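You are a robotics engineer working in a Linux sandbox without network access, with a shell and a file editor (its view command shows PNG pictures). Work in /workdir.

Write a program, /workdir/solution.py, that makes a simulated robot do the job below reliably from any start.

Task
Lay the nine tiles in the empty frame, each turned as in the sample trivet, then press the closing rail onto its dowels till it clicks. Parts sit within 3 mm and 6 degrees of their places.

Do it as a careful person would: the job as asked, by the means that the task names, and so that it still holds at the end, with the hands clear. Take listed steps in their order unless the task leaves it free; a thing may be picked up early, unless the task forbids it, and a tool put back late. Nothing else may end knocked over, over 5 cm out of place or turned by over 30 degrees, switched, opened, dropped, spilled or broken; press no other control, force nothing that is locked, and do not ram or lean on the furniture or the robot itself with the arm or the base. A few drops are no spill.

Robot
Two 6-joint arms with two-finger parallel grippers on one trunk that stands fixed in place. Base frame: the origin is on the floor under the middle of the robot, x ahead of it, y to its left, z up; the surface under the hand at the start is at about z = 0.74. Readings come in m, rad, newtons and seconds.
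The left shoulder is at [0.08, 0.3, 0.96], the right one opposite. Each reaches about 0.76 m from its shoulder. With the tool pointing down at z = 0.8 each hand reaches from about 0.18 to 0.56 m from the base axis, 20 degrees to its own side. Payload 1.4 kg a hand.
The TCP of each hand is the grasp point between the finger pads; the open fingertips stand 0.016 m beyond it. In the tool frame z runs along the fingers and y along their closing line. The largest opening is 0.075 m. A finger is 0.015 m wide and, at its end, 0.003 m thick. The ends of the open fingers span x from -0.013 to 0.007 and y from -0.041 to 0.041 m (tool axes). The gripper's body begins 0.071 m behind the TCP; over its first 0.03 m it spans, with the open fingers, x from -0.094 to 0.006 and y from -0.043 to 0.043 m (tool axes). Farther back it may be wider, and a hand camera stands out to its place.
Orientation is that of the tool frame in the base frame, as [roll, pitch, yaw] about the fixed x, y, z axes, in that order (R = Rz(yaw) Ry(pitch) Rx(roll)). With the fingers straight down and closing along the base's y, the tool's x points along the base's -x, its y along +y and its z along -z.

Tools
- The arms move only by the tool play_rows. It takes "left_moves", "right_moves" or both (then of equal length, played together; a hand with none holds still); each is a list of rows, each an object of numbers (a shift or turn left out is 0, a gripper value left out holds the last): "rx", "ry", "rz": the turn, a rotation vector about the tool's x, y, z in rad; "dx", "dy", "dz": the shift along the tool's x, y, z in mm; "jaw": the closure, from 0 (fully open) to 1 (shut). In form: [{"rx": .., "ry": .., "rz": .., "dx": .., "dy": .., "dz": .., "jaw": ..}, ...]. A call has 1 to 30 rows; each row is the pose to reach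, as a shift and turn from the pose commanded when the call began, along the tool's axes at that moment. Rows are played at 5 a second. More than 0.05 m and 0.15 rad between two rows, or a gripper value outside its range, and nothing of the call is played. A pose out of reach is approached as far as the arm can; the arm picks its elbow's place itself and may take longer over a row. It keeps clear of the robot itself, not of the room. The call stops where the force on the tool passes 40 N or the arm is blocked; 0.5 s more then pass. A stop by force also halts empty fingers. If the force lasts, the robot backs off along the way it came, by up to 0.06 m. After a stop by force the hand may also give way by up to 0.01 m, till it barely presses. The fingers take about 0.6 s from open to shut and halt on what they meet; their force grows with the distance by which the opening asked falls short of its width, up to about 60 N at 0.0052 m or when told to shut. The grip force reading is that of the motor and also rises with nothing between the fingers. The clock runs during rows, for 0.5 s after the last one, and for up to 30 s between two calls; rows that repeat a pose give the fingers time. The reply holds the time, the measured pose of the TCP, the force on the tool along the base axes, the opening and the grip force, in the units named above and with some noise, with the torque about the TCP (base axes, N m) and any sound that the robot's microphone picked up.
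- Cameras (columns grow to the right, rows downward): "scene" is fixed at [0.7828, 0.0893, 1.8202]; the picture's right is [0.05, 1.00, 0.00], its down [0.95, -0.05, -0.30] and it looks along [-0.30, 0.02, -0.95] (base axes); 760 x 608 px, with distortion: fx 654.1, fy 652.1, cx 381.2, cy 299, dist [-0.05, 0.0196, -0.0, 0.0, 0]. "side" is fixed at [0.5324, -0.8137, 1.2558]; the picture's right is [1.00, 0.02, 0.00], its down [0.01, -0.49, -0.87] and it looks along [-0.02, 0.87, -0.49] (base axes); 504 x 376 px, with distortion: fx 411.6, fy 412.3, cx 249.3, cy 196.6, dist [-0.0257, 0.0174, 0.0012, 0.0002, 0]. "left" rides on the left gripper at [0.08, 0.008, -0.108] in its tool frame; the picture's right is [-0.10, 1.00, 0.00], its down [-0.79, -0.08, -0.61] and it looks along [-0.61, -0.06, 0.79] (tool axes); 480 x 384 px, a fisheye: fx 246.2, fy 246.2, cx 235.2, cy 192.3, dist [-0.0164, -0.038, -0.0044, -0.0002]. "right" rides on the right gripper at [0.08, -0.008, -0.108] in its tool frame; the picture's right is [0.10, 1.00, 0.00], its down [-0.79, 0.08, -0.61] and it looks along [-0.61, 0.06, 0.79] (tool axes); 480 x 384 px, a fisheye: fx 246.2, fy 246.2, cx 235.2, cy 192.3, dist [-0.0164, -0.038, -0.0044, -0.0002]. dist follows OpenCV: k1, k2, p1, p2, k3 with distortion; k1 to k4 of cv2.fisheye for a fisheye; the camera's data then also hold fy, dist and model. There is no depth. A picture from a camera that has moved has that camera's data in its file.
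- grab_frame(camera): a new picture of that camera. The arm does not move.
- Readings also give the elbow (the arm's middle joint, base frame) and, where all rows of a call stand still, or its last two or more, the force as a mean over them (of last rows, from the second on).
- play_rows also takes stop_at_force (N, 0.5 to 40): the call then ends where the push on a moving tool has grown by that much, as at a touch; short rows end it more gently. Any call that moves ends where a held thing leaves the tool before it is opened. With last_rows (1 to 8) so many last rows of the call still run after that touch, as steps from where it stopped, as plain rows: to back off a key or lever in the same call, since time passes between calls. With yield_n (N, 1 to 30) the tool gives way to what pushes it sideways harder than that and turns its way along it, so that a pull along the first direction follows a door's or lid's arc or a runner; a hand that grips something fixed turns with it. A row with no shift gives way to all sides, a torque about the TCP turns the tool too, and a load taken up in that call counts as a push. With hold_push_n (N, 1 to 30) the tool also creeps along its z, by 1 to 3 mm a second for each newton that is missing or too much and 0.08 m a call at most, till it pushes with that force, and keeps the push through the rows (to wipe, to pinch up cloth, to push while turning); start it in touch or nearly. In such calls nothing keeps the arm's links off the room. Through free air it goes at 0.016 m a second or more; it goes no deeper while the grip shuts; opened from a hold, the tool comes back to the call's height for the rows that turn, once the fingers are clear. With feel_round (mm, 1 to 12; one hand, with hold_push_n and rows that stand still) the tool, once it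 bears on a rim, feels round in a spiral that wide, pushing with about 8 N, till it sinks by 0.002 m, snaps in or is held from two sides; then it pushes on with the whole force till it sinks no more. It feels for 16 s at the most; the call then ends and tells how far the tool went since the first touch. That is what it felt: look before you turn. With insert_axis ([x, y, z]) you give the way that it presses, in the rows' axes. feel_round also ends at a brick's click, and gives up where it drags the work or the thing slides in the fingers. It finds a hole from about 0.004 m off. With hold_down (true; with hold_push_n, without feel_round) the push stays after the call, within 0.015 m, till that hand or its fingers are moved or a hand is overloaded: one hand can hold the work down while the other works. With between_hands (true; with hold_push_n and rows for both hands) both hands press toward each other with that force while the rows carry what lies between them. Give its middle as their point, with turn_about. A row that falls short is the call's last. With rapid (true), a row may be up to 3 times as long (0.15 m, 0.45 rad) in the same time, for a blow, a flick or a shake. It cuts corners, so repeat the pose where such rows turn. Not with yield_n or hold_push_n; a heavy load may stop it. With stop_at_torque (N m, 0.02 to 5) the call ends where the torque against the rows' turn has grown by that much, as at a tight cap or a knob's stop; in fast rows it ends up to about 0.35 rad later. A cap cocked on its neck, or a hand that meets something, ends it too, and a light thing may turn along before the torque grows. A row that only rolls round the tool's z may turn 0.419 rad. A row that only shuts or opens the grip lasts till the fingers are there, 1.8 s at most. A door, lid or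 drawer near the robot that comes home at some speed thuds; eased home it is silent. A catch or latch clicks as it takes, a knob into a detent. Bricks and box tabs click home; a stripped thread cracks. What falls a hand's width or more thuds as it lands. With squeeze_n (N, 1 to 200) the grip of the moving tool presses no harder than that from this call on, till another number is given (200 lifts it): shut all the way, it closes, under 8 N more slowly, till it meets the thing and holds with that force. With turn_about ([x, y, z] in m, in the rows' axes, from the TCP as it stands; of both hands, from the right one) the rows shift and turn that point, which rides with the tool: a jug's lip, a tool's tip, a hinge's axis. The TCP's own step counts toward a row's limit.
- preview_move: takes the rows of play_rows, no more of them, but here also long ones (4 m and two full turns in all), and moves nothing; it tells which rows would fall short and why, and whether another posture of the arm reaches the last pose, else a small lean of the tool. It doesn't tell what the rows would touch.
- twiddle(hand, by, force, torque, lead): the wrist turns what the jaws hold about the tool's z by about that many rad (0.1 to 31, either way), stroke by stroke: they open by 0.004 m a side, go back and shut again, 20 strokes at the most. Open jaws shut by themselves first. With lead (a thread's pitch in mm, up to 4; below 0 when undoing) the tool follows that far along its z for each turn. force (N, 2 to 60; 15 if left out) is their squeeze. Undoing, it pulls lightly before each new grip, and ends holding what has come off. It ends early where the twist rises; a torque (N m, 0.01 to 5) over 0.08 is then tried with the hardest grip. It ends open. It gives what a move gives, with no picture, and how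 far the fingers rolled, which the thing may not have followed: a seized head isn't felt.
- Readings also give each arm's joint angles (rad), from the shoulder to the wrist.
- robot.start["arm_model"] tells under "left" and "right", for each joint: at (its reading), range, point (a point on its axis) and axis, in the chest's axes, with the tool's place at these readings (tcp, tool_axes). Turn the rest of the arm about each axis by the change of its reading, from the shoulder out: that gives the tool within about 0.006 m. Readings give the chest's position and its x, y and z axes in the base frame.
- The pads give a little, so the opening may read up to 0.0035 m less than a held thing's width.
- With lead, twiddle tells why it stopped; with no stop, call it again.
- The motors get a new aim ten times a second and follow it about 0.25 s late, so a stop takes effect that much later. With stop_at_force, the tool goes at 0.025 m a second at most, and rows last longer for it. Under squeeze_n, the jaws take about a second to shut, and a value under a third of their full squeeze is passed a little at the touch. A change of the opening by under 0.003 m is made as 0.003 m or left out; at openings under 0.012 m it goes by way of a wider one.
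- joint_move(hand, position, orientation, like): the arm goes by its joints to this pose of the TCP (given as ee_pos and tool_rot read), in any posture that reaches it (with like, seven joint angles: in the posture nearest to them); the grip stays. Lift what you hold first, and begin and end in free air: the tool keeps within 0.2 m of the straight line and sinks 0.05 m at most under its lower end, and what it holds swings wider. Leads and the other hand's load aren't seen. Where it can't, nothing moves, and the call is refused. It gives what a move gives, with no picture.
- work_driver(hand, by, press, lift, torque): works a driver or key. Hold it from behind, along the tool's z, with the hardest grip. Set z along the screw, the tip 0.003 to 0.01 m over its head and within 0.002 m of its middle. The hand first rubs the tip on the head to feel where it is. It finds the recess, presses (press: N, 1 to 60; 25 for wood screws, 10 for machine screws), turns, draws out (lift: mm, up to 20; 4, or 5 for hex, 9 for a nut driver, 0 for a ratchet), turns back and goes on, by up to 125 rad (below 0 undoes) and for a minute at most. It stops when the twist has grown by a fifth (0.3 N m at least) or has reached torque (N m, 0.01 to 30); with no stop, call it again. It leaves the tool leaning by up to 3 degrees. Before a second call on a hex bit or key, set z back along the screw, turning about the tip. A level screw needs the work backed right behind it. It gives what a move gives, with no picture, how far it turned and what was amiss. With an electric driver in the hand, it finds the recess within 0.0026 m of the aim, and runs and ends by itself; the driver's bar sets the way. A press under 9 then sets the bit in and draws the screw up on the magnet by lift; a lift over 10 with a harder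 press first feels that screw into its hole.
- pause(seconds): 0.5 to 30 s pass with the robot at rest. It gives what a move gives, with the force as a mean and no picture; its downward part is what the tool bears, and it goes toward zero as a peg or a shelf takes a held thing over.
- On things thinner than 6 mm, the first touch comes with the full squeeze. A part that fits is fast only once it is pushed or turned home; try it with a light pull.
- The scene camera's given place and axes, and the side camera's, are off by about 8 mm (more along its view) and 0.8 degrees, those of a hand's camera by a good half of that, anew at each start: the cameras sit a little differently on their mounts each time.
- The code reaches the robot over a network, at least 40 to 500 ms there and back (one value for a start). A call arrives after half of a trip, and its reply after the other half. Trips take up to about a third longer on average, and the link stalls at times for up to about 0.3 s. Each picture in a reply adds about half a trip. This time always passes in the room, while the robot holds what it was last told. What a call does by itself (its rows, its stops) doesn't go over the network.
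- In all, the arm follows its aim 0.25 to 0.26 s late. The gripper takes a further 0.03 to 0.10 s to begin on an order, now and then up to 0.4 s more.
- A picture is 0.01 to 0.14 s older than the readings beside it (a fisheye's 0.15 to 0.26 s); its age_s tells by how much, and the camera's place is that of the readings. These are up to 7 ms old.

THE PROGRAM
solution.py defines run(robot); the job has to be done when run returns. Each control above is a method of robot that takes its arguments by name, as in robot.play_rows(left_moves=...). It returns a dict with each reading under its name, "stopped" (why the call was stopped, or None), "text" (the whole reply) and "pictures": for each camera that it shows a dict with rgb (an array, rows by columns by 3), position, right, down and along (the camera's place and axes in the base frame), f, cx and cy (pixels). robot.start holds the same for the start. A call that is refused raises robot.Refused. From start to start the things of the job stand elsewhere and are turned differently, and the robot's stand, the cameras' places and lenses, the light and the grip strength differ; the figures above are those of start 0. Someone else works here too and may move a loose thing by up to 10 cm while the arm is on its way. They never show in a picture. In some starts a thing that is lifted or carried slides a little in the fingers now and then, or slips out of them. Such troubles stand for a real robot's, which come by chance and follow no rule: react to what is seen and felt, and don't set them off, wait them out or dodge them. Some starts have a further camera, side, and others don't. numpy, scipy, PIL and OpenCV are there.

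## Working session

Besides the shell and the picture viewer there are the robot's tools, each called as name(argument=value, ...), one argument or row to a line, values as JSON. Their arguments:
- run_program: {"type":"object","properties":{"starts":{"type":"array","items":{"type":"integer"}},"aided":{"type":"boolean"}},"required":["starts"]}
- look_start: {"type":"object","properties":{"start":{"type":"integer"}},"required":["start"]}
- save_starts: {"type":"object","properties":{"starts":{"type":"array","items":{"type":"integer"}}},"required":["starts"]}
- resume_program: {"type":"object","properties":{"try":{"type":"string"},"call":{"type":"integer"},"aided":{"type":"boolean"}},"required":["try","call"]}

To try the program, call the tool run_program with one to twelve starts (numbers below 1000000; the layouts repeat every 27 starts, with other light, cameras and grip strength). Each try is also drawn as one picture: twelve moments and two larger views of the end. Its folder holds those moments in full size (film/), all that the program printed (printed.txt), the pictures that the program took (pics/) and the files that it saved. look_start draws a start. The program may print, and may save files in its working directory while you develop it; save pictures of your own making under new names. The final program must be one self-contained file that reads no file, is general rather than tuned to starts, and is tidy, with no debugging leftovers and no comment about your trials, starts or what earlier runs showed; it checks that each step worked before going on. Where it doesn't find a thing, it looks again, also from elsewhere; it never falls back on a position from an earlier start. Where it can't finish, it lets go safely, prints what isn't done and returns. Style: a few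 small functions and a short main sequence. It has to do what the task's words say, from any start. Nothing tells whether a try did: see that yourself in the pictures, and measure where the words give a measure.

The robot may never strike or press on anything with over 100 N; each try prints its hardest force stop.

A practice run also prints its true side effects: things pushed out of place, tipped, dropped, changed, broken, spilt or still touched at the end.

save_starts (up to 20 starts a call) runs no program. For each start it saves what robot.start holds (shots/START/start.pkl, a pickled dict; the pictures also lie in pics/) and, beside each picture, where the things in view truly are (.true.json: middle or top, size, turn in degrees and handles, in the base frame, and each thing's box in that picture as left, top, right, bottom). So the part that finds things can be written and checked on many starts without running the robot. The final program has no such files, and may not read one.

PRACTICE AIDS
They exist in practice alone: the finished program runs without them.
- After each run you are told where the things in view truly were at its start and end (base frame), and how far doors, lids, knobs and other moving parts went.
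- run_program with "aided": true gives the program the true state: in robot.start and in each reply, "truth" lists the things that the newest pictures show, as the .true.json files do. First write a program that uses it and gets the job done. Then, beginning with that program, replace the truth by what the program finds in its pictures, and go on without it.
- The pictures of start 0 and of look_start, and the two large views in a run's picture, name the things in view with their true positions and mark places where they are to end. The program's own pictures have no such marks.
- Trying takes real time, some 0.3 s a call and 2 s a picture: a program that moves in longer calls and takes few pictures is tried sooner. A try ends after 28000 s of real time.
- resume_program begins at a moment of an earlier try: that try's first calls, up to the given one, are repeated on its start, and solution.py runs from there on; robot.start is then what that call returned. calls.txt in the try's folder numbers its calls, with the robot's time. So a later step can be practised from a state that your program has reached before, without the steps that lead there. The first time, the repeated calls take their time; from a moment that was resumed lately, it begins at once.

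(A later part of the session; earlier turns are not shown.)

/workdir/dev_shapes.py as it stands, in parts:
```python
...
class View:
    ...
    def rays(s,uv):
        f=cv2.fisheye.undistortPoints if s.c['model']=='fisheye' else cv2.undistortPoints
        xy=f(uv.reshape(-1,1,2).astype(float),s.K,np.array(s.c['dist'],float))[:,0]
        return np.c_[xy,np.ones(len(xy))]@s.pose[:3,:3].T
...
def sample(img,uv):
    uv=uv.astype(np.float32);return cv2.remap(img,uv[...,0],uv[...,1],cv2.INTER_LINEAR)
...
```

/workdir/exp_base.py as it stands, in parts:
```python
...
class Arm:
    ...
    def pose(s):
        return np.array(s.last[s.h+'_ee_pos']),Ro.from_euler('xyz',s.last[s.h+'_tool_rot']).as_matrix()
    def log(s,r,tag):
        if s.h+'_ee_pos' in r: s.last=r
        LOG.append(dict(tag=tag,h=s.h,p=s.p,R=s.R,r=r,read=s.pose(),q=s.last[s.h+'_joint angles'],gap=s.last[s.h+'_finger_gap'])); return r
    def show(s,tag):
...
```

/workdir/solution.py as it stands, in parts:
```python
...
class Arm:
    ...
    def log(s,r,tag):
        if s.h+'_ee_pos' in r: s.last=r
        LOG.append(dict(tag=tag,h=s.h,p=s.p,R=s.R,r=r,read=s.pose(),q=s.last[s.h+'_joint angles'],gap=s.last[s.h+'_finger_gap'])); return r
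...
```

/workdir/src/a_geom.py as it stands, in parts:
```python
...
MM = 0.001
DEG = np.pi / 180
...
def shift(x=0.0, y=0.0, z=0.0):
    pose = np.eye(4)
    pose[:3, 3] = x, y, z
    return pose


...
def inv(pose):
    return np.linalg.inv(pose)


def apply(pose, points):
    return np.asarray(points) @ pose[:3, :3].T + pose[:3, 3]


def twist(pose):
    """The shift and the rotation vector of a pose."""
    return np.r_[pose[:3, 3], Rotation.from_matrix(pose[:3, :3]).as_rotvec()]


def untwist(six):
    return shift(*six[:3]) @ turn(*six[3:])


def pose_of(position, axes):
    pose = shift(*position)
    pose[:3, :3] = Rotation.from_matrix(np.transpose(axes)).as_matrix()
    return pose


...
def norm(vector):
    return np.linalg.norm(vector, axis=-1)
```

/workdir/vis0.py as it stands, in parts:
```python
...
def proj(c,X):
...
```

```bash
cd /workdir; cat vis0.py; cat dev_shapes.py; cat t1.py; python -c "
import pickle; print(pickle.load(open('g.pkl','rb')))"; cat lay.py
```

```text
import numpy as np,cv2,pickle
from scipy.spatial.transform import Rotation as Ro
def proj(c,X):
    x,y,z=X[...,0],X[...,1],X[...,2]; d=c['dist']
    if c['model']=='fisheye':
        r=np.hypot(x,y)+1e-12; t=np.arctan2(r,z); t2=t*t
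        s=t*(1+t2*(d[0]+t2*(d[1]+t2*(d[2]+t2*d[3]))))/r; u,v=x*s,y*s
    else:
        a,b=x/z,y/z; r2=a*a+b*b; s=1+r2*(d[0]+r2*(d[1]+r2*d[4]))
        u=a*s+2*d[2]*a*b+d[3]*(r2+2*a*a); v=b*s+d[2]*(r2+2*b*b)+2*d[3]*a*b
    return np.stack([c['f']*u+c['cx'],c['fy']*v+c['cy']],-1)
def camT(c):
    T=np.eye(4);u,_,vt=np.linalg.svd(np.array([c['right'],c['down'],c['along']]).T);T[:3,:3]=u@vt;T[:3,3]=c['position'];return T
def rectify(c,Tco,half,res):
    g=np.arange(-half,half+res/2,res);X,Y=np.meshgrid(g,-g)
    P=np.stack([X,Y,0*X],-1)@Tco[:3,:3].T+Tco[:3,3]
    uv=proj(c,P).astype(np.float32)
    return cv2.remap(c['rgb'],uv[...,0],uv[...,1],cv2.INTER_CUBIC)
def pose(p,yaw):
    T=np.eye(4);T[:3,:3]=Ro.from_euler('z',yaw).as_matrix();T[:3,3]=p;return T
exec(open('src/a_geom.py').read())
TABLE=(135,135,125);PINE=(190,150,90);WALNUT=(85,55,40);CLAY=(125,85,60);HOLE=(20,15,10)
BLUE=(35,65,135);WHITE=(215,215,195);YELLOW=(215,170,30);RED=(175,70,35);GREEN=(55,120,65)
def disc(x,y,r,n=12):
    a=np.arange(n*4)*np.pi/2/n
    return np.c_[x+r*np.cos(a),y+r*np.sin(a)]
def mirrored(half):
    return np.array(half+[(-x,y) for x,y in half[::-1]],float)
def star(a,b):
    t=np.arange(16)*np.pi/8
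    return np.c_[np.cos(t),np.sin(t)]*np.tile([a,b],8)[:,None]
class Shape:
    def __init__(s,boxes,marks=(),step=3.0):
        s.boxes=[(np.array(lo)*MM,np.array(hi)*MM,np.array(top,np.float32),0.7*np.array(side,np.float32)) for lo,hi,top,side in boxes]
        s.marks=marks
        P=[];D=[];G=[]
        for bi,(lo,hi,_,_) in enumerate(boxes):
            for axis in (0,1):
                for side,z in itertools.product((lo,hi),(lo[2],hi[2])):
                    n=round((hi[axis]-lo[axis])/step/1.0,0) if False else s.count(hi[axis]-lo[axis],step)
                    p=np.zeros((n,3));p[:,axis]=np.linspace(lo[axis]+2,hi[axis]-2,n);p[:,1-axis]=side[1-axis];p[:,2]=z
                    P.append(p);D.append(np.tile(np.eye(3)[axis],(n,1)));G+=[(bi,axis,side is hi,z==hi[2])]*n
        lo,hi=np.array(boxes[0][0]),np.array(boxes[0][1])
        s.paint=None
        if marks:
            s.paint=np.full((int(round((hi[1]-lo[1])*10))+1,int(round((hi[0]-lo[0])*10))+1,3),boxes[0][2],np.uint8)
        for mi,(col,poly) in enumerate(marks):
            cv2.fillPoly(s.paint,[np.round((poly-lo[:2])*160).astype(np.int32)],col,shift=4)
            d=np.roll(poly,-1,0)-poly
            for t in ((0.5,) if len(poly)>20 else (0.3,0.5,0.7) if len(poly)>10 else np.linspace(.15,.85,6)):
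                p=poly+t*d
                P.append(np.c_[p,np.full(len(p),hi[2])]);D.append(np.c_[d/(norm(d)[:,None]+1e-9),np.zeros(len(p))]);G+=[('m',mi)]*len(p)
        s.points=np.vstack(P)*MM;s.along=np.vstack(D);s.group=G
        s.ok=np.array([g[0]!='m' for g in G])|np.all((s.points[:,:2]>(lo[:2]+1.5)*MM)&(s.points[:,:2]<(hi[:2]-1.5)*MM),1)
    def count(s,l,step): return 4 if l<30 else 12 if l<100 else 30
def make(g):
    h=g['half'];t=g['thick']
    tile=lambda c,m:Shape([((-h,-h,-t),(h,h,0),c,CLAY)],m)
    S={}
    S['blue']=tile(BLUE,[(WHITE,disc(-25,-25,g['b1'],20)),(BLUE,disc(-25,-25,g['b2'],20)),(WHITE,disc(-25,-25,g['b3'],16)),(GREEN,disc(-25,-25,g['b4'],12))]+
        [(YELLOW,disc(-25+g['b5']*np.cos(a*DEG),-25+g['b5']*np.sin(a*DEG),g['b6'],6)) for a in (45-g['b7'],45,45+g['b7'])]+
        [(WHITE,np.array([(g['b8'],g['b8']),(g['b9'],g['b10']),(g['b11'],g['b11']),(g['b10'],g['b9'])]))])
    S['yellow']=tile(YELLOW,[(WHITE,mirrored([(25,g['y1']),(25,25)])),(BLUE,mirrored([(25,g['y2']),(25,25)])),
        (WHITE,np.array([(g['y3'],-25),(g['y4'],g['y5']),(0,g['y6']),(-g['y4'],g['y5']),(-g['y3'],-25)])),
        (RED,np.array([(g['y7'],-25),(g['y8'],g['y9']),(0,g['y10']),(-g['y8'],g['y9']),(-g['y7'],-25)])),
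        (BLUE,disc(g['y11'],g['y12'],g['y13'],6)),(BLUE,disc(-g['y11'],g['y12'],g['y13'],6))])
    S['green']=tile(GREEN,[(WHITE,star(g['g1'],g['g2'])),(RED,disc(0,0,g['g3'],6)),(YELLOW,disc(0,0,g['g4'],6))])
    o,i,e,hb,hw=g['outer'],g['inner'],g['end'],g['base'],g['wall']
    S['frame']=Shape([((-g['front'],-o,-hb),(o,o,0),PINE,PINE),((i,-o,0),(o,o,hw),WALNUT,WALNUT),((-e,i,0),(i,o,hw),WALNUT,WALNUT),((-e,-o,0),(i,-i,hw),WALNUT,WALNUT)])
    S['rail']=Shape([((-g['rl'],-g['rw'],-g['rt']),(g['rl'],g['rw'],0),WALNUT,WALNUT)],[(HOLE,disc(s*g['rh'],0,g['rr'],6)) for s in (1,-1)])
    return S
G0=dict(half=25,thick=11,b1=41.2,b2=36.5,b3=24.5,b4=14.5,b5=30.5,b6=3,b7=27,b8=6,b9=17,b10=10,b11=21,
 y1=14,y2=16.5,y3=8,y4=15,y5=-8,y6=11.5,y7=4.2,y8=9.5,y9=-8,y10=5.5,y11=18.5,y12=6,y13=3,g1=23,g2=11,g3=7.5,g4=3,
 outer=93.5,inner=76.5,end=76.5,base=10,wall=10,front=93.5,rl=93.5,rw=8.5,rt=11,rh=85,rr=3.5)
@dataclass(eq=False)
class Thing:
    shape: object
    pose: np.ndarray
class View:
    def __init__(s,c,pose=None):
        s.c=c;s.pose=pose_of(c['position'],[c['right'],c['down'],c['along']]) if pose is None else pose
        s.rgb=c['rgb'].astype(np.float32);s.free=np.ones(s.rgb.shape[:2],np.uint8)
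        s.K=np.array([[c['f'],0,c['cx']],[0,c['fy'],c['cy']],[0,0,1.]])
        s.free[cv2.dilate((cv2.blur(s.rgb.max(2),(5,5))<14).astype(np.uint8),np.ones((9,9)))>0]=0
    def pixels(s,P):
        from vis0 import proj
        return proj(s.c,apply(inv(s.pose),P))
    def rays(s,uv):
        f=cv2.fisheye.undistortPoints if s.c['model']=='fisheye' else cv2.undistortPoints
        xy=f(uv.reshape(-1,1,2).astype(float),s.K,np.array(s.c['dist'],float))[:,0]
        return np.c_[xy,np.ones(len(xy))]@s.pose[:3,:3].T
def cast(origin,rays,things):
    colour=np.full((len(rays),3),TABLE,np.float32);depth=np.full(len(rays),np.inf)
    for th in things:
        o=apply(inv(th.pose),origin);d=(rays@th.pose[:3,:3]).T;k=1/(d+1e-12)
        for lo,hi,top,side in th.shape.boxes:
            a,b=(lo-o)[:,None]*k,(hi-o)[:,None]*k
            near=np.minimum(a,b);t=near.max(0)
            hit=np.flatnonzero((t<np.maximum(a,b).min(0))&(t>0)&(t<depth))
            depth[hit]=t[hit];colour[hit]=side
            hit=hit[near[2,hit]==t[hit]];colour[hit]=top
            if th.shape.paint is not None:
                ij=np.round((o[:2,None]+d[:2,hit]*t[hit]-lo[:2,None])*1e4).astype(int)
                colour[hit]=th.shape.paint[ij[1],ij[0]]
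    return colour,depth
def sample(img,uv):
    uv=uv.astype(np.float32);return cv2.remap(img,uv[...,0],uv[...,1],cv2.INTER_LINEAR)
OPP=np.array([[.4,.4,.4],[.7,-.7,0],[.4,.4,-.8]],np.float32).T
def edges(view,thing,scene,scale):
    sh=thing.shape;idx=np.flatnonzero(sh.ok)
    P=apply(thing.pose,sh.points[idx]);uv=view.pixels(P)
    t=view.pixels(P+1e-4*sh.along[idx]@thing.pose[:3,:3].T)-uv;n=np.c_[-t[:,1],t[:,0]]/(norm(t)[:,None]+1e-12)
    line=lambda m:uv[:,None]+n[:,None]*((np.arange(2*m)-m+.5)*.5*scale)[:,None]
    keep=(sample(view.free,line(6)).min(1)>0)&(apply(inv(view.pose),P)[:,2]>.02)
    if keep.sum()<4: return idx[:0],uv[:0],n[:0],np.zeros(0),0
    idx,uv,n,P=idx[keep],uv[keep],n[keep],P[keep]
    exp=cast(view.pose[:3,3],view.rays(line(8)),scene)[0].reshape(len(uv),16,3)@OPP
    dep=cast(view.pose[:3,3],P-view.pose[:3,3],scene)[1]
    keep=(norm(exp[:,9]-exp[:,6])>25)&(dep>0.995)
    if keep.sum()<4: return idx[:0],uv[:0],n[:0],np.zeros(0),0
    idx,uv,n,exp=idx[keep],uv[keep],n[keep],exp[keep]
    exp=np.diff(gaussian_filter1d(exp,2.0,axis=1,mode='nearest'),axis=1)
    obs=np.diff(sample(cv2.GaussianBlur(view.rgb,(0,0),.6*scale),line(18))@OPP,axis=1)
    win=np.lib.stride_tricks.sliding_window_view(obs,15,axis=1)
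    score=np.einsum('nsck,nkc->ns',win,exp)/np.sqrt((exp**2).sum((1,2)))[:,None]/np.sqrt((win**2).sum((2,3))+30)
    b=(score[:,1:-1]-.0006*(np.arange(19)-9)**2).argmax(1)+1;r=np.arange(len(b))
    l,m,h=score[r,b-1],score[r,b],score[r,b+1]
    off=(b-10+np.clip((h-l)/(2*np.maximum(2*m-l-h,1e-6)),-1,1))*.5*scale
    good=m>.6
    return idx[good],(uv+n*off[:,None])[good],n[good],m[good]**2,len(idx)
def fit(view,thing,others=(),sigma=(.02,)*3+(.1,)*3,scales=(3,2,1,1),riders=()):
    start=thing.pose;x=np.zeros(6);sigma=np.array(sigma);pose=start
    for sc in scales:
        cur=Thing(thing.shape,pose)
        idx,tgt,n,w,total=edges(view,cur,[cur,*others,*[Thing(r.shape,pose@inv(start)@r.pose) for r in riders]],sc)
        if len(idx)<6: return start,0,None
        P=thing.shape.points[idx]
        res=lambda x:((view.pixels(apply(start@untwist(x),P))-tgt)*n).sum(1)
        r=res(x);J=np.array([(res(x+e*1e-5)-r)/1e-5 for e in np.eye(6)]).T;x0=x.copy()
        for c in (4,2,1,.7,.5,.5):
            e=r+J@(x-x0);ww=w/(1+(e/(c*sc))**2)**2/sc**2
            H=(J.T*ww)@J+np.diag(sigma**-2.)
            x=x-np.linalg.solve(H,(J.T*ww)@e+x/sigma**2)
        pose=start@untwist(x)
    r=res(x)
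    return pose,(np.abs(r)<.8).sum()/total,(idx,tgt,n,w,r,total,H)
def draw(view,thing,info,z=2):
    im=cv2.resize(view.c['rgb'],None,fx=z,fy=z,interpolation=cv2.INTER_CUBIC)
    if info:
        uv=view.pixels(apply(thing.pose,thing.shape.points[info[0]]))
        for p,r in zip(uv,info[4]): cv2.circle(im,tuple(((p+.5)*z*16-8).astype(int)),16,(0,255,0) if abs(r)<.8 else (255,0,255),-1,cv2.LINE_AA,4)
    return im
from dev_shapes import *
import pickle,time
np.set_printoptions(precision=1,suppress=True,linewidth=200)
S=make(pickle.load(open('g.pkl','rb')));ims=[];DATA=[]
for run in ['007_start6','007_start13','007_start24']:
    st,L=pickle.load(open(f'runs/{run}/log.pkl','rb'))
    for e in L:
        k=e['tag'][3:]
        if not e['tag'].startswith('pic') or k not in S: continue
        c=list(e['r']['pictures'].values())[0]
        tt=[t for t in e['r']['truth'] if k in t['name']]
        if not tt: continue
        t=min(tt,key=lambda t:norm(t['centre']-e['p']))
        T=shift(*t['centre'][:2],.75 if k=='frame' else .751)@turn(z=(t['yaw']+90*(k=='frame'))*DEG)
        v=View(c); v.free[285:]=0; v.free[cv2.dilate(((cv2.blur(v.rgb,(3,3)).max(2)<75)&(np.ptp(cv2.blur(v.rgb,(3,3)),axis=2)<9)).astype(np.uint8),np.ones((5,5)))>0]=0
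        t0=time.time();p,q,info=fit(v,Thing(S[k],T),scales=(6,4,3,2,1,1))
        tool=shift(*e['read'][0]);tool[:3,:3]=e['read'][1]
        d=T@inv(p)@tool
        print(run,k,round(q,2),info and (len(info[0]),info[5],round(np.median(np.abs(info[4])),2)),'cam-at-tcp err',(d[:3,3]-tool[:3,3])*1e3,twist(d@inv(tool))[3:]/DEG,'q',np.array(e['q'])[[0,1,3,4,5,6]],round(time.time()-t0,2))
        ims.append(draw(v,Thing(S[k],p),info,1.6))
        if q>.35: DATA.append((k,c,v.free,p))
pickle.dump(DATA,open('geo.pkl','wb'))
ims=[ims[i] for i in (0,3,9,10,14,17)]
cv2.imwrite('v/a.png',np.vstack([np.hstack(ims[i:i+2]) for i in range(0,len(ims),2)])[:,:,::-1])
{'half': 25, 'thick': 11, 'b1': 41.990200889163106, 'b2': 37.20008479943005, 'b3': 25.286863839376252, 'b4': 14.988714910652739, 'b5': 31.19070539978036, 'b6': 2.7503225156769013, 'b7': 27.176052730583894, 'b8': 5.808855906834902, 'b9': 17.37881563216053, 'b10': 10.118601184050155, 'b11': 20.800240721829603, 'y1': 13.807741284384674, 'y2': 16.97598771976901, 'y3': 8.144953193129735, 'y4': 15.244202753685784, 'y5': -7.841249583621241, 'y6': 11.948537777611246, 'y7': 3.9889767400766547, 'y8': 9.551962194032152, 'y9': -8.306229047606365, 'y10': 5.6784323162875046, 'y11': 18.61343160527311, 'y12': 6.23774467368219, 'y13': 2.647120237189007, 'g1': 24.203105531833714, 'g2': 12.035263314306633, 'g3': 7.527467800505872, 'g4': 2.8855408132005484, 'outer': 93.5, 'inner': 76.75229560218374, 'end': 75.78039167856511, 'base': 8.751916163492954, 'wall': 6.051060199120885, 'front': 93.5332867830395, 'rl': 93.5, 'rw': 8.588501389706115, 'rt': 9.664262727260638, 'rh': 85.07332160069274, 'rr': 3.297750111658814}
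import json,pickle,glob,numpy as np
for s in range(27):
    T={}
    for f in sorted(glob.glob(f'shots/{s}/pics/*.true.json')):
        for t in json.load(open(f))['things']:
            T[(t['name'],tuple(t['centre']))]=t
    st=pickle.load(open(f'shots/{s}/start.pkl','rb'))
    print('---',s,list(st['pictures']),st['left_ee_pos'],st['right_ee_pos'],st['chest position'],st['pictures']['scene']['position'],st['pictures']['scene']['f'],st['pictures']['right']['f'],st['pictures']['right']['rgb'].shape)
    print('  '+'; '.join(f"{t['name'][:1] if 'tile' in t['name'] else t['name']} {t['centre'][0]:.3f} {t['centre'][1]:.3f} {t['centre'][2] if 'tile' not in t['name'] else ''} {t['yaw']:.0f}" for k,t in sorted(T.items())))
    print('  ',set((t['name'],tuple(t['size'])) for t in T.values()))
```

View /workdir/start0/pics/000_scene.png

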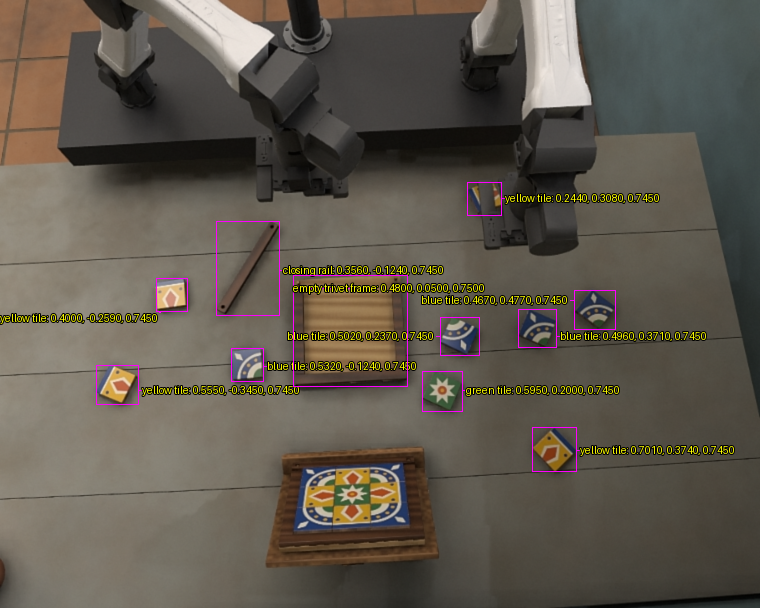

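```bash
cd /workdir; cat > t5.py <<'E'
import pickle,numpy as np,cv2
st,L=pickle.load(open('runs/008_start6/log.pkl','rb'))
ims=[]
for i,e in enumerate(L):
    if e['tag'].startswith('pic'):
        k,c=list(e['r']['pictures'].items())[0]
        print(i,e['tag'],e['h'],k,e['gap'],np.round(e['read'][0],3))
        if k!='side': ims.append(c['rgb'])
cv2.imwrite('v/a.png',np.vstack([np.hstack(ims[i:i+3]) for i in range(0,12,3)])[:,:,::-1])
E
python t5.py; cat solution.py | tail -40
```

```text
3 pic right side 0.075 [ 0.36  -0.502  0.972]
5 pic right side 0.075 [ 0.416 -0.502  0.932]
8 pic right right 0.075 [ 0.279 -0.45   0.898]
10 pic right right 0.06 [ 0.279 -0.45   0.898]
12 pic right right 0.045 [ 0.279 -0.45   0.898]
14 pic right right 0.03 [ 0.279 -0.45   0.898]
16 pic right right 0.015 [ 0.279 -0.45   0.899]
18 pic right right 0.0 [ 0.279 -0.45   0.898]
21 pic left left 0.075 [0.281 0.451 0.905]
23 pic left left 0.06 [0.281 0.451 0.903]
25 pic left left 0.045 [0.281 0.451 0.903]
27 pic left left 0.03 [0.281 0.451 0.903]
29 pic left left 0.015 [0.28  0.451 0.903]
31 pic left left 0.0 [0.28  0.451 0.903]
        return s.log(r,tag)
    def rows(s,poses,tag,jaw=None,**k):
        rows=[]
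        for p,R in poses:
            d=s.R.T@(p-s.p)*1000; v=Ro.from_matrix(s.R.T@R).as_rotvec()
            rows.append(dict(zip(['dx','dy','dz','rx','ry','rz'],map(float,np.r_[d,v]))))
            if jaw is not None: rows[-1]['jaw']=jaw
        r=s.r.play_rows(**{s.h+'_moves':rows},**k); s.p,s.R=poses[-1]
        return s.log(r,tag)
    def line(s,p,R=None,step=0.03,tag='line',**k):
        p=np.array(p);R=s.R if R is None else R
        v=Ro.from_matrix(s.R.T@R).as_rotvec();n=int(max(np.linalg.norm(p-s.p)/step,np.linalg.norm(v)/0.13))+1
        return s.rows([(s.p+(p-s.p)*i/n,s.R@rot(v*i/n)) for i in range(1,n+1)],tag,**k)
    def jaw(s,j,**k): return s.rows([(s.p,s.R)]*3,'jaw',jaw=j,**k)
    def pic(s,cam=None,tag=''):
        return s.log(s.r.grab_frame(camera=cam or s.h),'pic'+tag)
def truth(A,name):
    r=A.r.grab_frame(camera='scene')
    print([(t['name'],t['centre'],t['yaw']) for t in r['truth'] if name in t['name']])
def run(robot):
    try: go(robot)
    finally: pickle.dump((robot.start,LOG),open('log.pkl','wb'))
def go(robot):
    A=Arm(robot,'right');B=Arm(robot,'left')
    A.jm([0.36,-0.03,0.84],tool(0));
    for p,R in [([0.33,0.06,0.87],tool(-1.57,0.35)),([0.35,0.05,0.85],tool(-1.57,0.35))]:
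        try: B.jm(p,R); B.pic()
        except robot.Refused as e: print(e)
    B.jm([0.3,0.4,0.95],tool(0))
    A.jm([0.36,-0.5,0.98],tool(0)); A.pic('side')
    A.jm([0.42,-0.5,0.93],tool(0)); A.pic('side')
    A.jm([0.28,-0.45,0.90],tool(0));
    for j in [0,.2,.4,.6,.8,1]:
        A.jaw(j);A.pic()
    B.jm([0.28,0.45,0.90],tool(0));
    for j in [0,.2,.4,.6,.8,1]:
        B.jaw(j);B.pic()
    for p,R in [([0.50,-0.62,1.0],tool(-0.6)),([0.48,-0.66,1.05],tool(-1.2,.5)@rot([0,0,1.2]))]:
        try: A.jm(p,R); A.pic('side')
        except robot.Refused as e: print(e)
```

View /workdir/v/a.png

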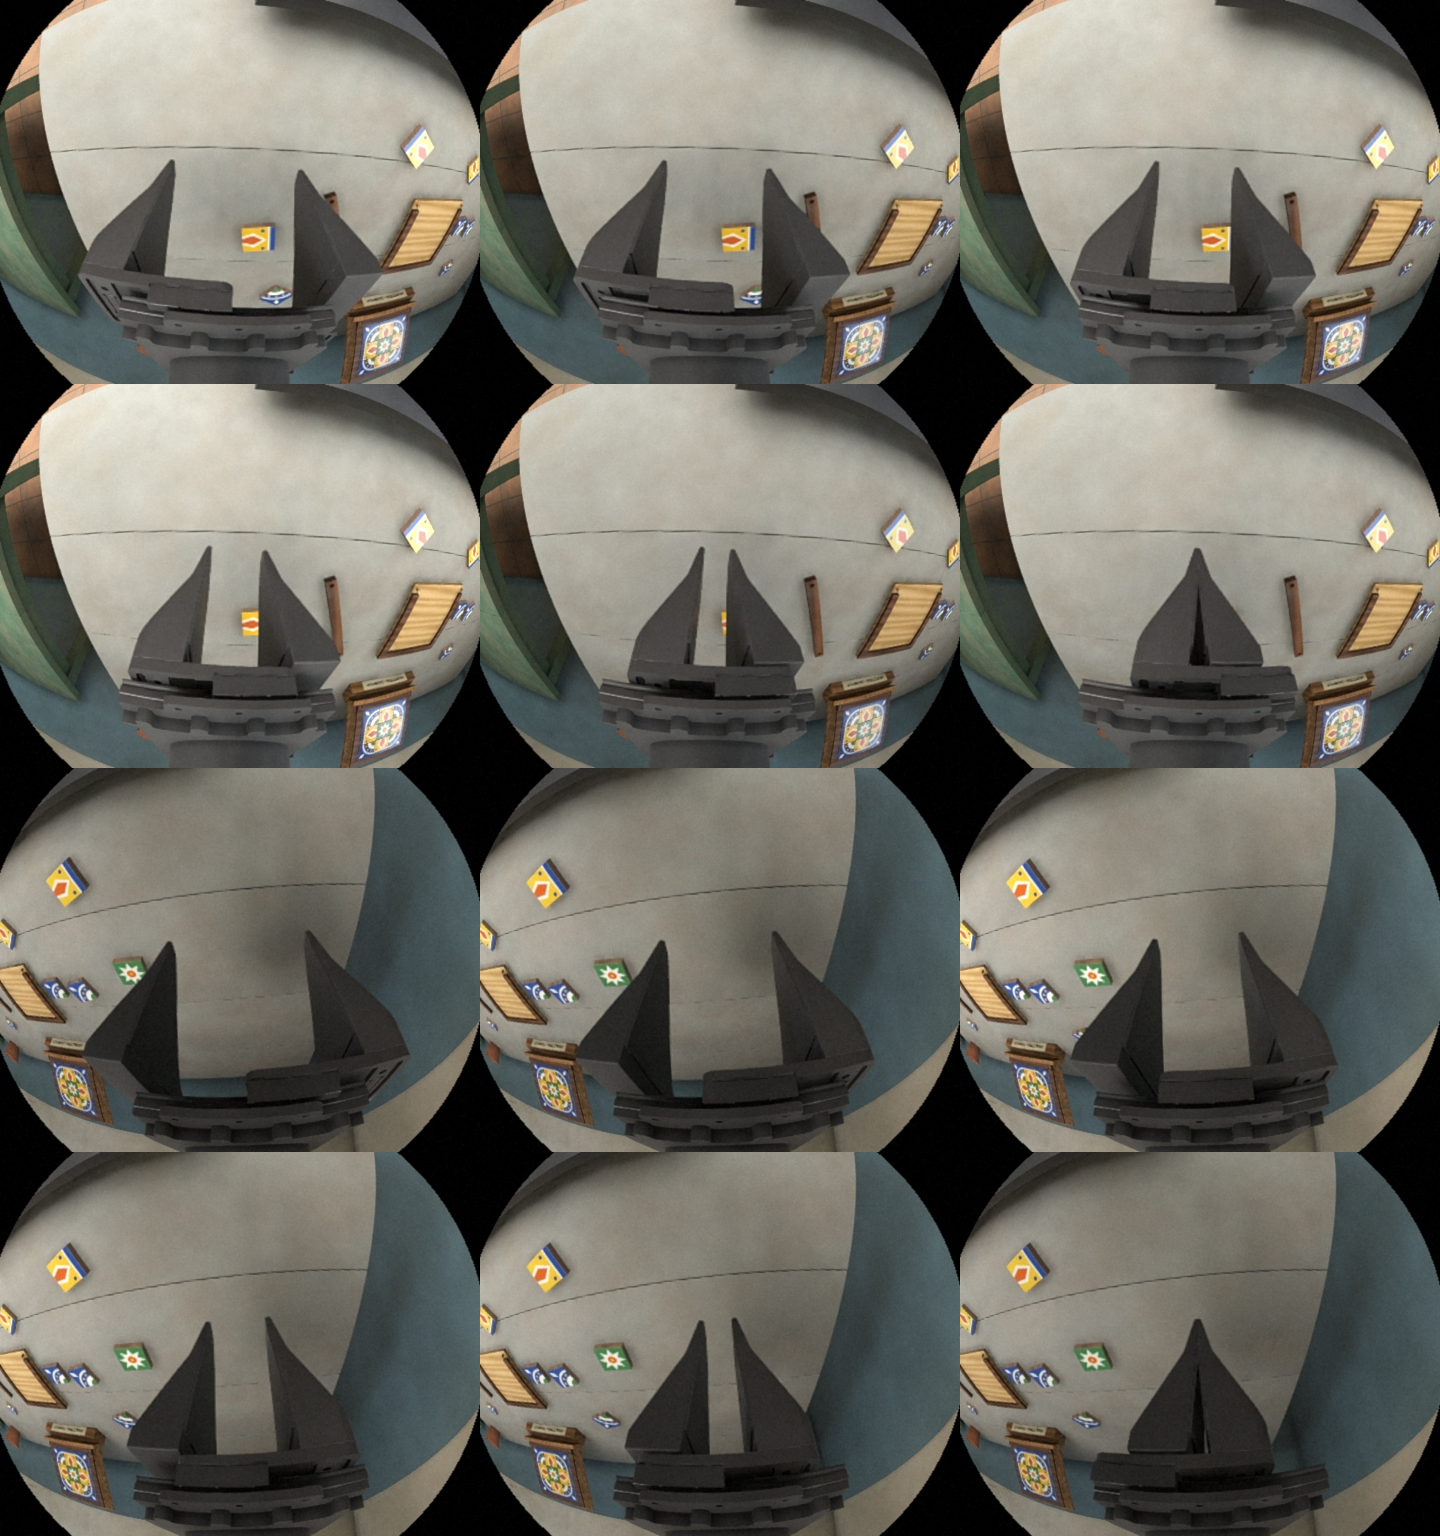

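```bash
cd /workdir; cat > t5.py <<'E'
import pickle,numpy as np,cv2
st,L=pickle.load(open('runs/008_start6/log.pkl','rb'))
ims=[]
c=L[8]['r']['pictures']['right']['rgb']
a=cv2.resize(c[150:320,70:400],None,fx=4,fy=4,interpolation=cv2.INTER_CUBIC)
a=(255*(a/255.)**0.6).astype(np.uint8)
s=[]
for i in (3,5):
    c=L[i]['r']['pictures']['side']['rgb']; s.append(cv2.resize(c,(660,492),interpolation=cv2.INTER_CUBIC))
cv2.imwrite('v/a.png',np.vstack([a,np.hstack(s)])[:,:,::-1])
ims=[]
for s in range(27):
    st=pickle.load(open(f'shots/{s}/start.pkl','rb'))
    ims.append(cv2.resize(st['pictures']['right' if s%2 else 'left']['rgb'],(240,192),interpolation=cv2.INTER_AREA))
ims+=[ims[0]*0]*3
cv2.imwrite('v/b.png',np.vstack([np.hstack(ims[i:i+6]) for i in range(0,30,6)])[:,:,::-1])
E
python t5.py
```

```text
(no output)
```

View /workdir/v/a.png

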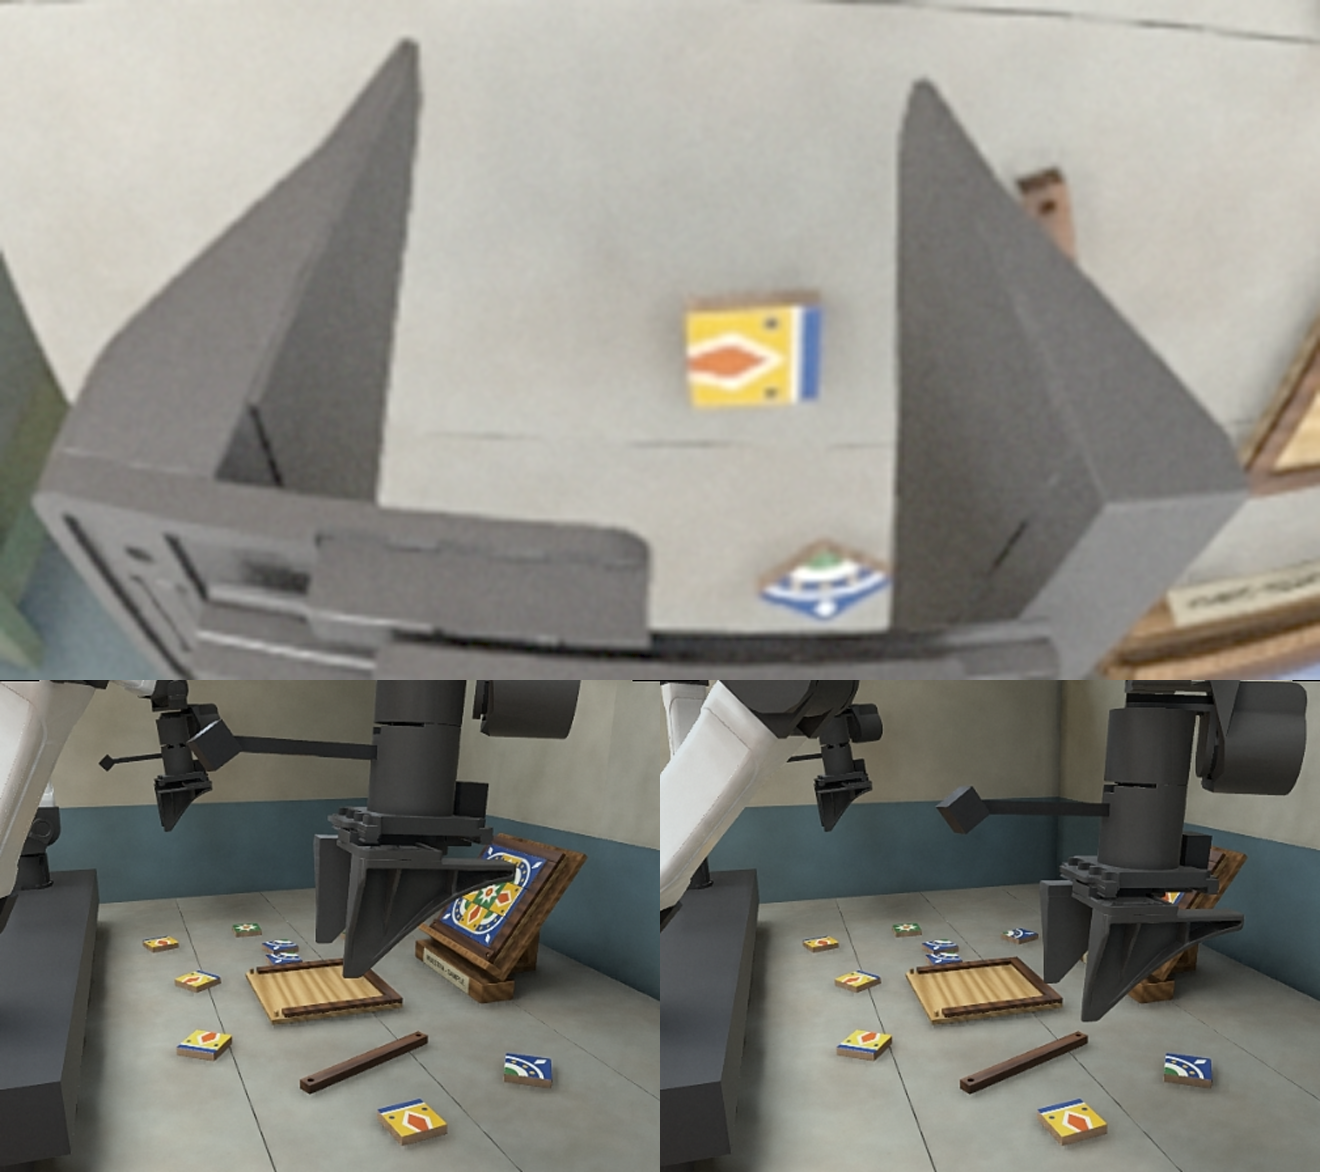

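View /workdir/v/b.png

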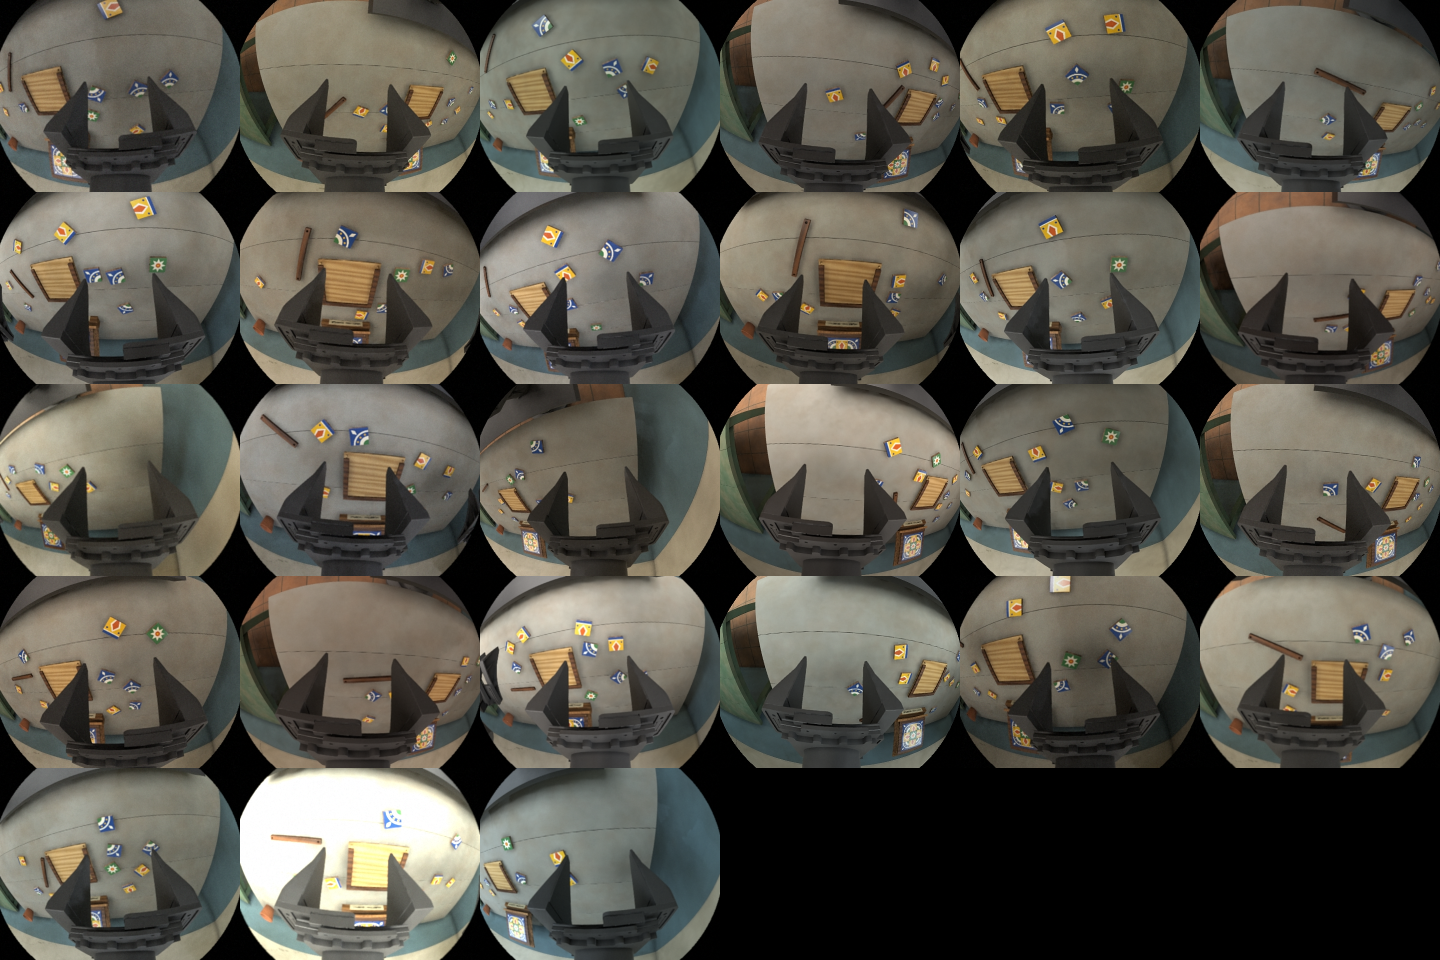

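```bash
cd /workdir; cat > t6.py <<'E'
from dev_shapes import *
import pickle
from vis0 import proj
from scipy.optimize import least_squares
np.set_printoptions(precision=1,suppress=True,linewidth=200)
st,L=pickle.load(open('runs/008_start6/log.pkl','rb'))
def tp(p,rpy):
    T=shift(*p);T[:3,:3]=Rotation.from_euler('xyz',rpy).as_matrix();return T
e=L[8];c=e['r']['pictures']['right'];T=shift(*e['read'][0]);T[:3,:3]=e['read'][1]
M=inv(T)@pose_of(c['position'],[c['right'],c['down'],c['along']])
print(M*1000)
v=View(c,M)
def back(px,axis,val):
    uv=(np.array(px,float)+.5)/4-.5+[70,150];d=v.rays(uv);o=M[:3,3]
    return (o+d*((val-o[axis])/d[:,axis])[:,None])*1000
print('R inner',back([(922,78),(910,86),(902,125),(900,200),(897,400),(891,620)],1,.0375))
print('L inner',back([(408,38),(417,45),(421,90),(414,200),(400,320),(378,500)],1,-.0375))
print('R outer',back([(922,78),(935,85),(1000,178),(1080,265),(1228,432),(1246,485)],0,.006))
print('L outer',back([(408,38),(395,47),(325,143),(230,230),(105,345),(33,497)],0,.006))
print('R back',back([(925,85),(990,260),(1107,502)],1,.0375))
print('L back',back([(405,45),(330,220),(218,473)],1,-.0375))
E
python t6.py
```

```text
[[  97.9 -787.3 -608.7   80.2]
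 [ 995.2   77.2   60.2   -8.3]
 [  -0.3 -611.7  791.1 -108. ]
 [   0.     0.     0.  1000. ]]
R inner [[  8.4  37.5  12.7]
 [  4.3  37.5  16.8]
 [ -2.1  37.5  15.5]
 [-10.3  37.5   7. ]
 [-28.7  37.5 -17.6]
 [-46.3  37.5 -45.8]]
L inner [[  9.1 -37.5  10.7]
 [  4.7 -37.5  16.2]
 [ -4.2 -37.5  17.5]
 [-18.7 -37.5   8.2]
 [-29.5 -37.5  -7.4]
 [-41.5 -37.5 -32.6]]
R outer [[  6.   39.   16.8]
 [  6.   40.8  15.1]
 [  6.   45.1  -7.3]
 [  6.   51.7 -24.2]
 [  6.   63.1 -51.6]
 [  6.   62.6 -59.2]]
L outer [[  6.  -38.8  15.9]
 [  6.  -40.1  13.1]
 [  6.  -43.9 -11.2]
 [  6.  -50.9 -28.9]
 [  6.  -59.4 -48.6]
 [  6.  -60.  -68.7]]
R back [[  8.5  37.5  10.7]
 [  8.3  37.5 -26.7]
 [ 14.6  37.5 -65.4]]
L back [[  9.1 -37.5   8.8]
 [ 10.4 -37.5 -30.5]
 [ 15.3 -37.5 -67.4]]
```

```bash
cd /workdir; cat > t6.py <<'E'
from dev_shapes import *
import pickle,time
from vis0 import proj
from scipy.optimize import least_squares,minimize
np.set_printoptions(precision=1,suppress=True,linewidth=200)
def tp(p,rpy):
    T=shift(*p);T[:3,:3]=Rotation.from_euler('xyz',rpy).as_matrix();return T
# outline from the root of the leading edge, round the tip, to the root of the outer edge
O=np.array([(-42,0,-35),(-28,0,-11),(-12,0,8),(-3,0,16),(4,0,16.3),(6,1.3,16),(6,2.8,14),(6,7,-9),(6,13.5,-26),(6,23,-50)],float)
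def outline(O,gap):
    t=(np.arange(4)+.5)/4
    P=(O[:-1,None]+t[:,None]*np.diff(O,axis=0)[:,None]).reshape(-1,3)*MM+[0,gap/2,0]
    D=np.repeat(np.diff(O,axis=0),4,0)*MM
    f=np.array([1,-1,1])
    return np.r_[P,P*f],np.r_[D,-D*f]
def mount(c,M,gap,O):
    g=np.log(cv2.GaussianBlur(c['rgb'].astype(np.float32).mean(2),(0,0),.8)+10)
    P,D=outline(O,gap);X=apply(inv(M),P);t=proj(c,apply(inv(M),P+.01*D))-proj(c,X);n=np.c_[t[:,1],-t[:,0]]/norm(t)[:,None]
    best=np.zeros(3)
    for step,count,w in ((1.5,10,2.5),(.5,4,1.3),(.15,4,1.)):
        grid=best+np.array(list(itertools.product(np.arange(-count,count+1),repeat=3)))*step*MM*[1,1,1.5]
        uv=proj(c,X-grid[:,None])
        s=np.tanh((sample(g,uv+w*n)-sample(g,uv-w*n))*2).mean(1)
        best=grid[s.argmax()]
    uv=proj(c,X-best);k=np.arange(-3,3.01,.25)
    pr=np.diff(sample(g,uv[:,None]+n[:,None]*k[:,None]),axis=1);pr=np.maximum(pr,0)**3
    off=(pr*(k[1:]-.125)).sum(1)/(pr.sum(1)+1e-12)
    return M@shift(*best),s.max(),uv+n*off[:,None],n,np.minimum(1,pr.max(1)**(1/3)/.04)
pics=[]
for s in range(27):
    st=pickle.load(open(f'shots/{s}/start.pkl','rb'))
    for h in ('left','right'):
        c=st['pictures'][h];pics.append((s,h,c,inv(tp(st[h+'_ee_pos'],st[h+'_tool_rot']))@pose_of(c['position'],[c['right'],c['down'],c['along']]),st[h+'_finger_gap']))
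for it in range(3):
    R=[mount(c,M,gap,O) for s,h,c,M,gap in pics]
    d=np.array([r[0][:3,3]-p[3][:3,3] for r,p in zip(R,pics)])*1e3
    print('mean',d.mean(0),d[::2].mean(0),d[1::2].mean(0),'sd',d.std(0),'score',np.round(np.sort([r[1] for r in R])[[0,1,2,27,-1]]*100))
    def build(x):
        Q=O.copy();Q[:5,[0,2]]+=x[:10].reshape(5,2);Q[5:,1:]+=x[10:20].reshape(5,2);return Q
    def res(x):
        Q=build(x);out=[x[:20]*.5]
        for i,((s,h,c,M,gap),(M1,_,tg,n,w)) in enumerate(zip(pics,R)):
            y=x[20+6*i:26+6*i];Mi=M@untwist(y*[MM,MM,MM,DEG,DEG,DEG])
            out+=[((proj(c,apply(inv(Mi),outline(Q,gap)[0]))-tg)*n).sum(1)*w/.5,y/[4.5,4.5,4.5,.45,.45,.45]]
        return np.concatenate(out)
    x0=np.r_[np.zeros(20),np.concatenate([twist(inv(p[3])@r[0])/[MM,MM,MM,DEG,DEG,DEG] for r,p in zip(R,pics)])]
    from scipy.sparse import lil_matrix
    m=len(R[0][2])+6;Sp=lil_matrix((20+m*54,len(x0)));Sp[:,:20]=1
    for i in range(54): Sp[20+m*i:20+m*(i+1),20+6*i:26+6*i]=1
    r=least_squares(res,x0,jac_sparsity=Sp,loss='soft_l1',max_nfev=30,tr_options=dict(atol=1e-10,btol=1e-10))
    O=build(r.x);y=r.x[20:].reshape(-1,6);print(O.tolist().__repr__()[:0],O,'mean',y.mean(0),'sd',y.std(0),np.median(np.abs(r.fun))*.5)
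pickle.dump(O,open('O.pkl','wb'))
ims=[]
for i in (0,3,29,51,50,13):
    s,h,c,M,gap=pics[i];im=cv2.resize(c['rgb'],None,fx=3,fy=3,interpolation=cv2.INTER_CUBIC)
    for p in proj(c,apply(inv(R[i][0]),outline(O,gap)[0])): cv2.circle(im,tuple(((p+.5)*48-8).astype(int)),20,(0,255,0),-1,cv2.LINE_AA,4)
    ims.append(im[400:900,350:1100])
cv2.imwrite('v/a.png',np.vstack([np.hstack(ims[i:i+2]) for i in range(0,len(ims),2)])[:,:,::-1])
E
time python t6.py
```

```text
mean [-0.3  0.6  1.4] [-0.8  0.3  2.3] [0.3 0.9 0.5] sd [5.  2.7 4.7] score [52. 56. 57. 68. 76.]
 [[-42.6   0.  -35.1]
 [-27.    0.  -10.9]
 [-15.8   0.    6.3]
 [ -5.8   0.   16.2]
 [  3.4   0.   16.3]
 [  6.    0.7  14.5]
 [  6.    2.   12.5]
 [  6.    6.4 -12.1]
 [  6.   13.  -28.2]
 [  6.   22.7 -51.6]] mean [0.3 0.4 2.2 0.1 0.1 0. ] sd [2.6 2.9 6.2 0.2 0.2 0.3] 0.13513903070165612
mean [-1.5  0.6  1.6] [-2.   0.3  2.6] [-1.   0.9  0.7] sd [4.9 2.7 4.6] score [52. 58. 58. 70. 78.]
 [[-42.6   0.  -35.5]
 [-26.9   0.  -11.1]
 [-16.9   0.    4.2]
 [ -6.    0.   15.9]
 [  3.6   0.   15.9]
 [  6.    0.7  14. ]
 [  6.    1.9  12.4]
 [  6.    6.4 -12.7]
 [  6.   13.5 -29.8]
 [  6.   22.8 -52.3]] mean [0.3 0.7 1.9 0.1 0.1 0. ] sd [2.6 2.9 6.2 0.2 0.2 0.3] 0.1296657825912225
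mean [-1.5  0.6  1.3] [-2.1  0.3  2.2] [-1.   0.9  0.4] sd [4.9 2.7 4.6] score [52. 57. 58. 70. 78.]
 [[-42.7   0.  -35.7]
 [-26.8   0.  -11.3]
 [-18.1   0.    2.6]
 [ -6.    0.   15.7]
 [  3.7   0.   15.7]
 [  6.    0.8  13.7]
 [  6.    1.9  12.3]
 [  6.    6.4 -12.9]
 [  6.   14.3 -31.9]
 [  6.   23.  -53. ]] mean [0.3 0.8 1.8 0.1 0.1 0. ] sd [2.6 2.9 6.2 0.2 0.2 0.3] 0.13015198599303676
real	0m10.731s
user	0m10.271s
sys	0m1.028s
```

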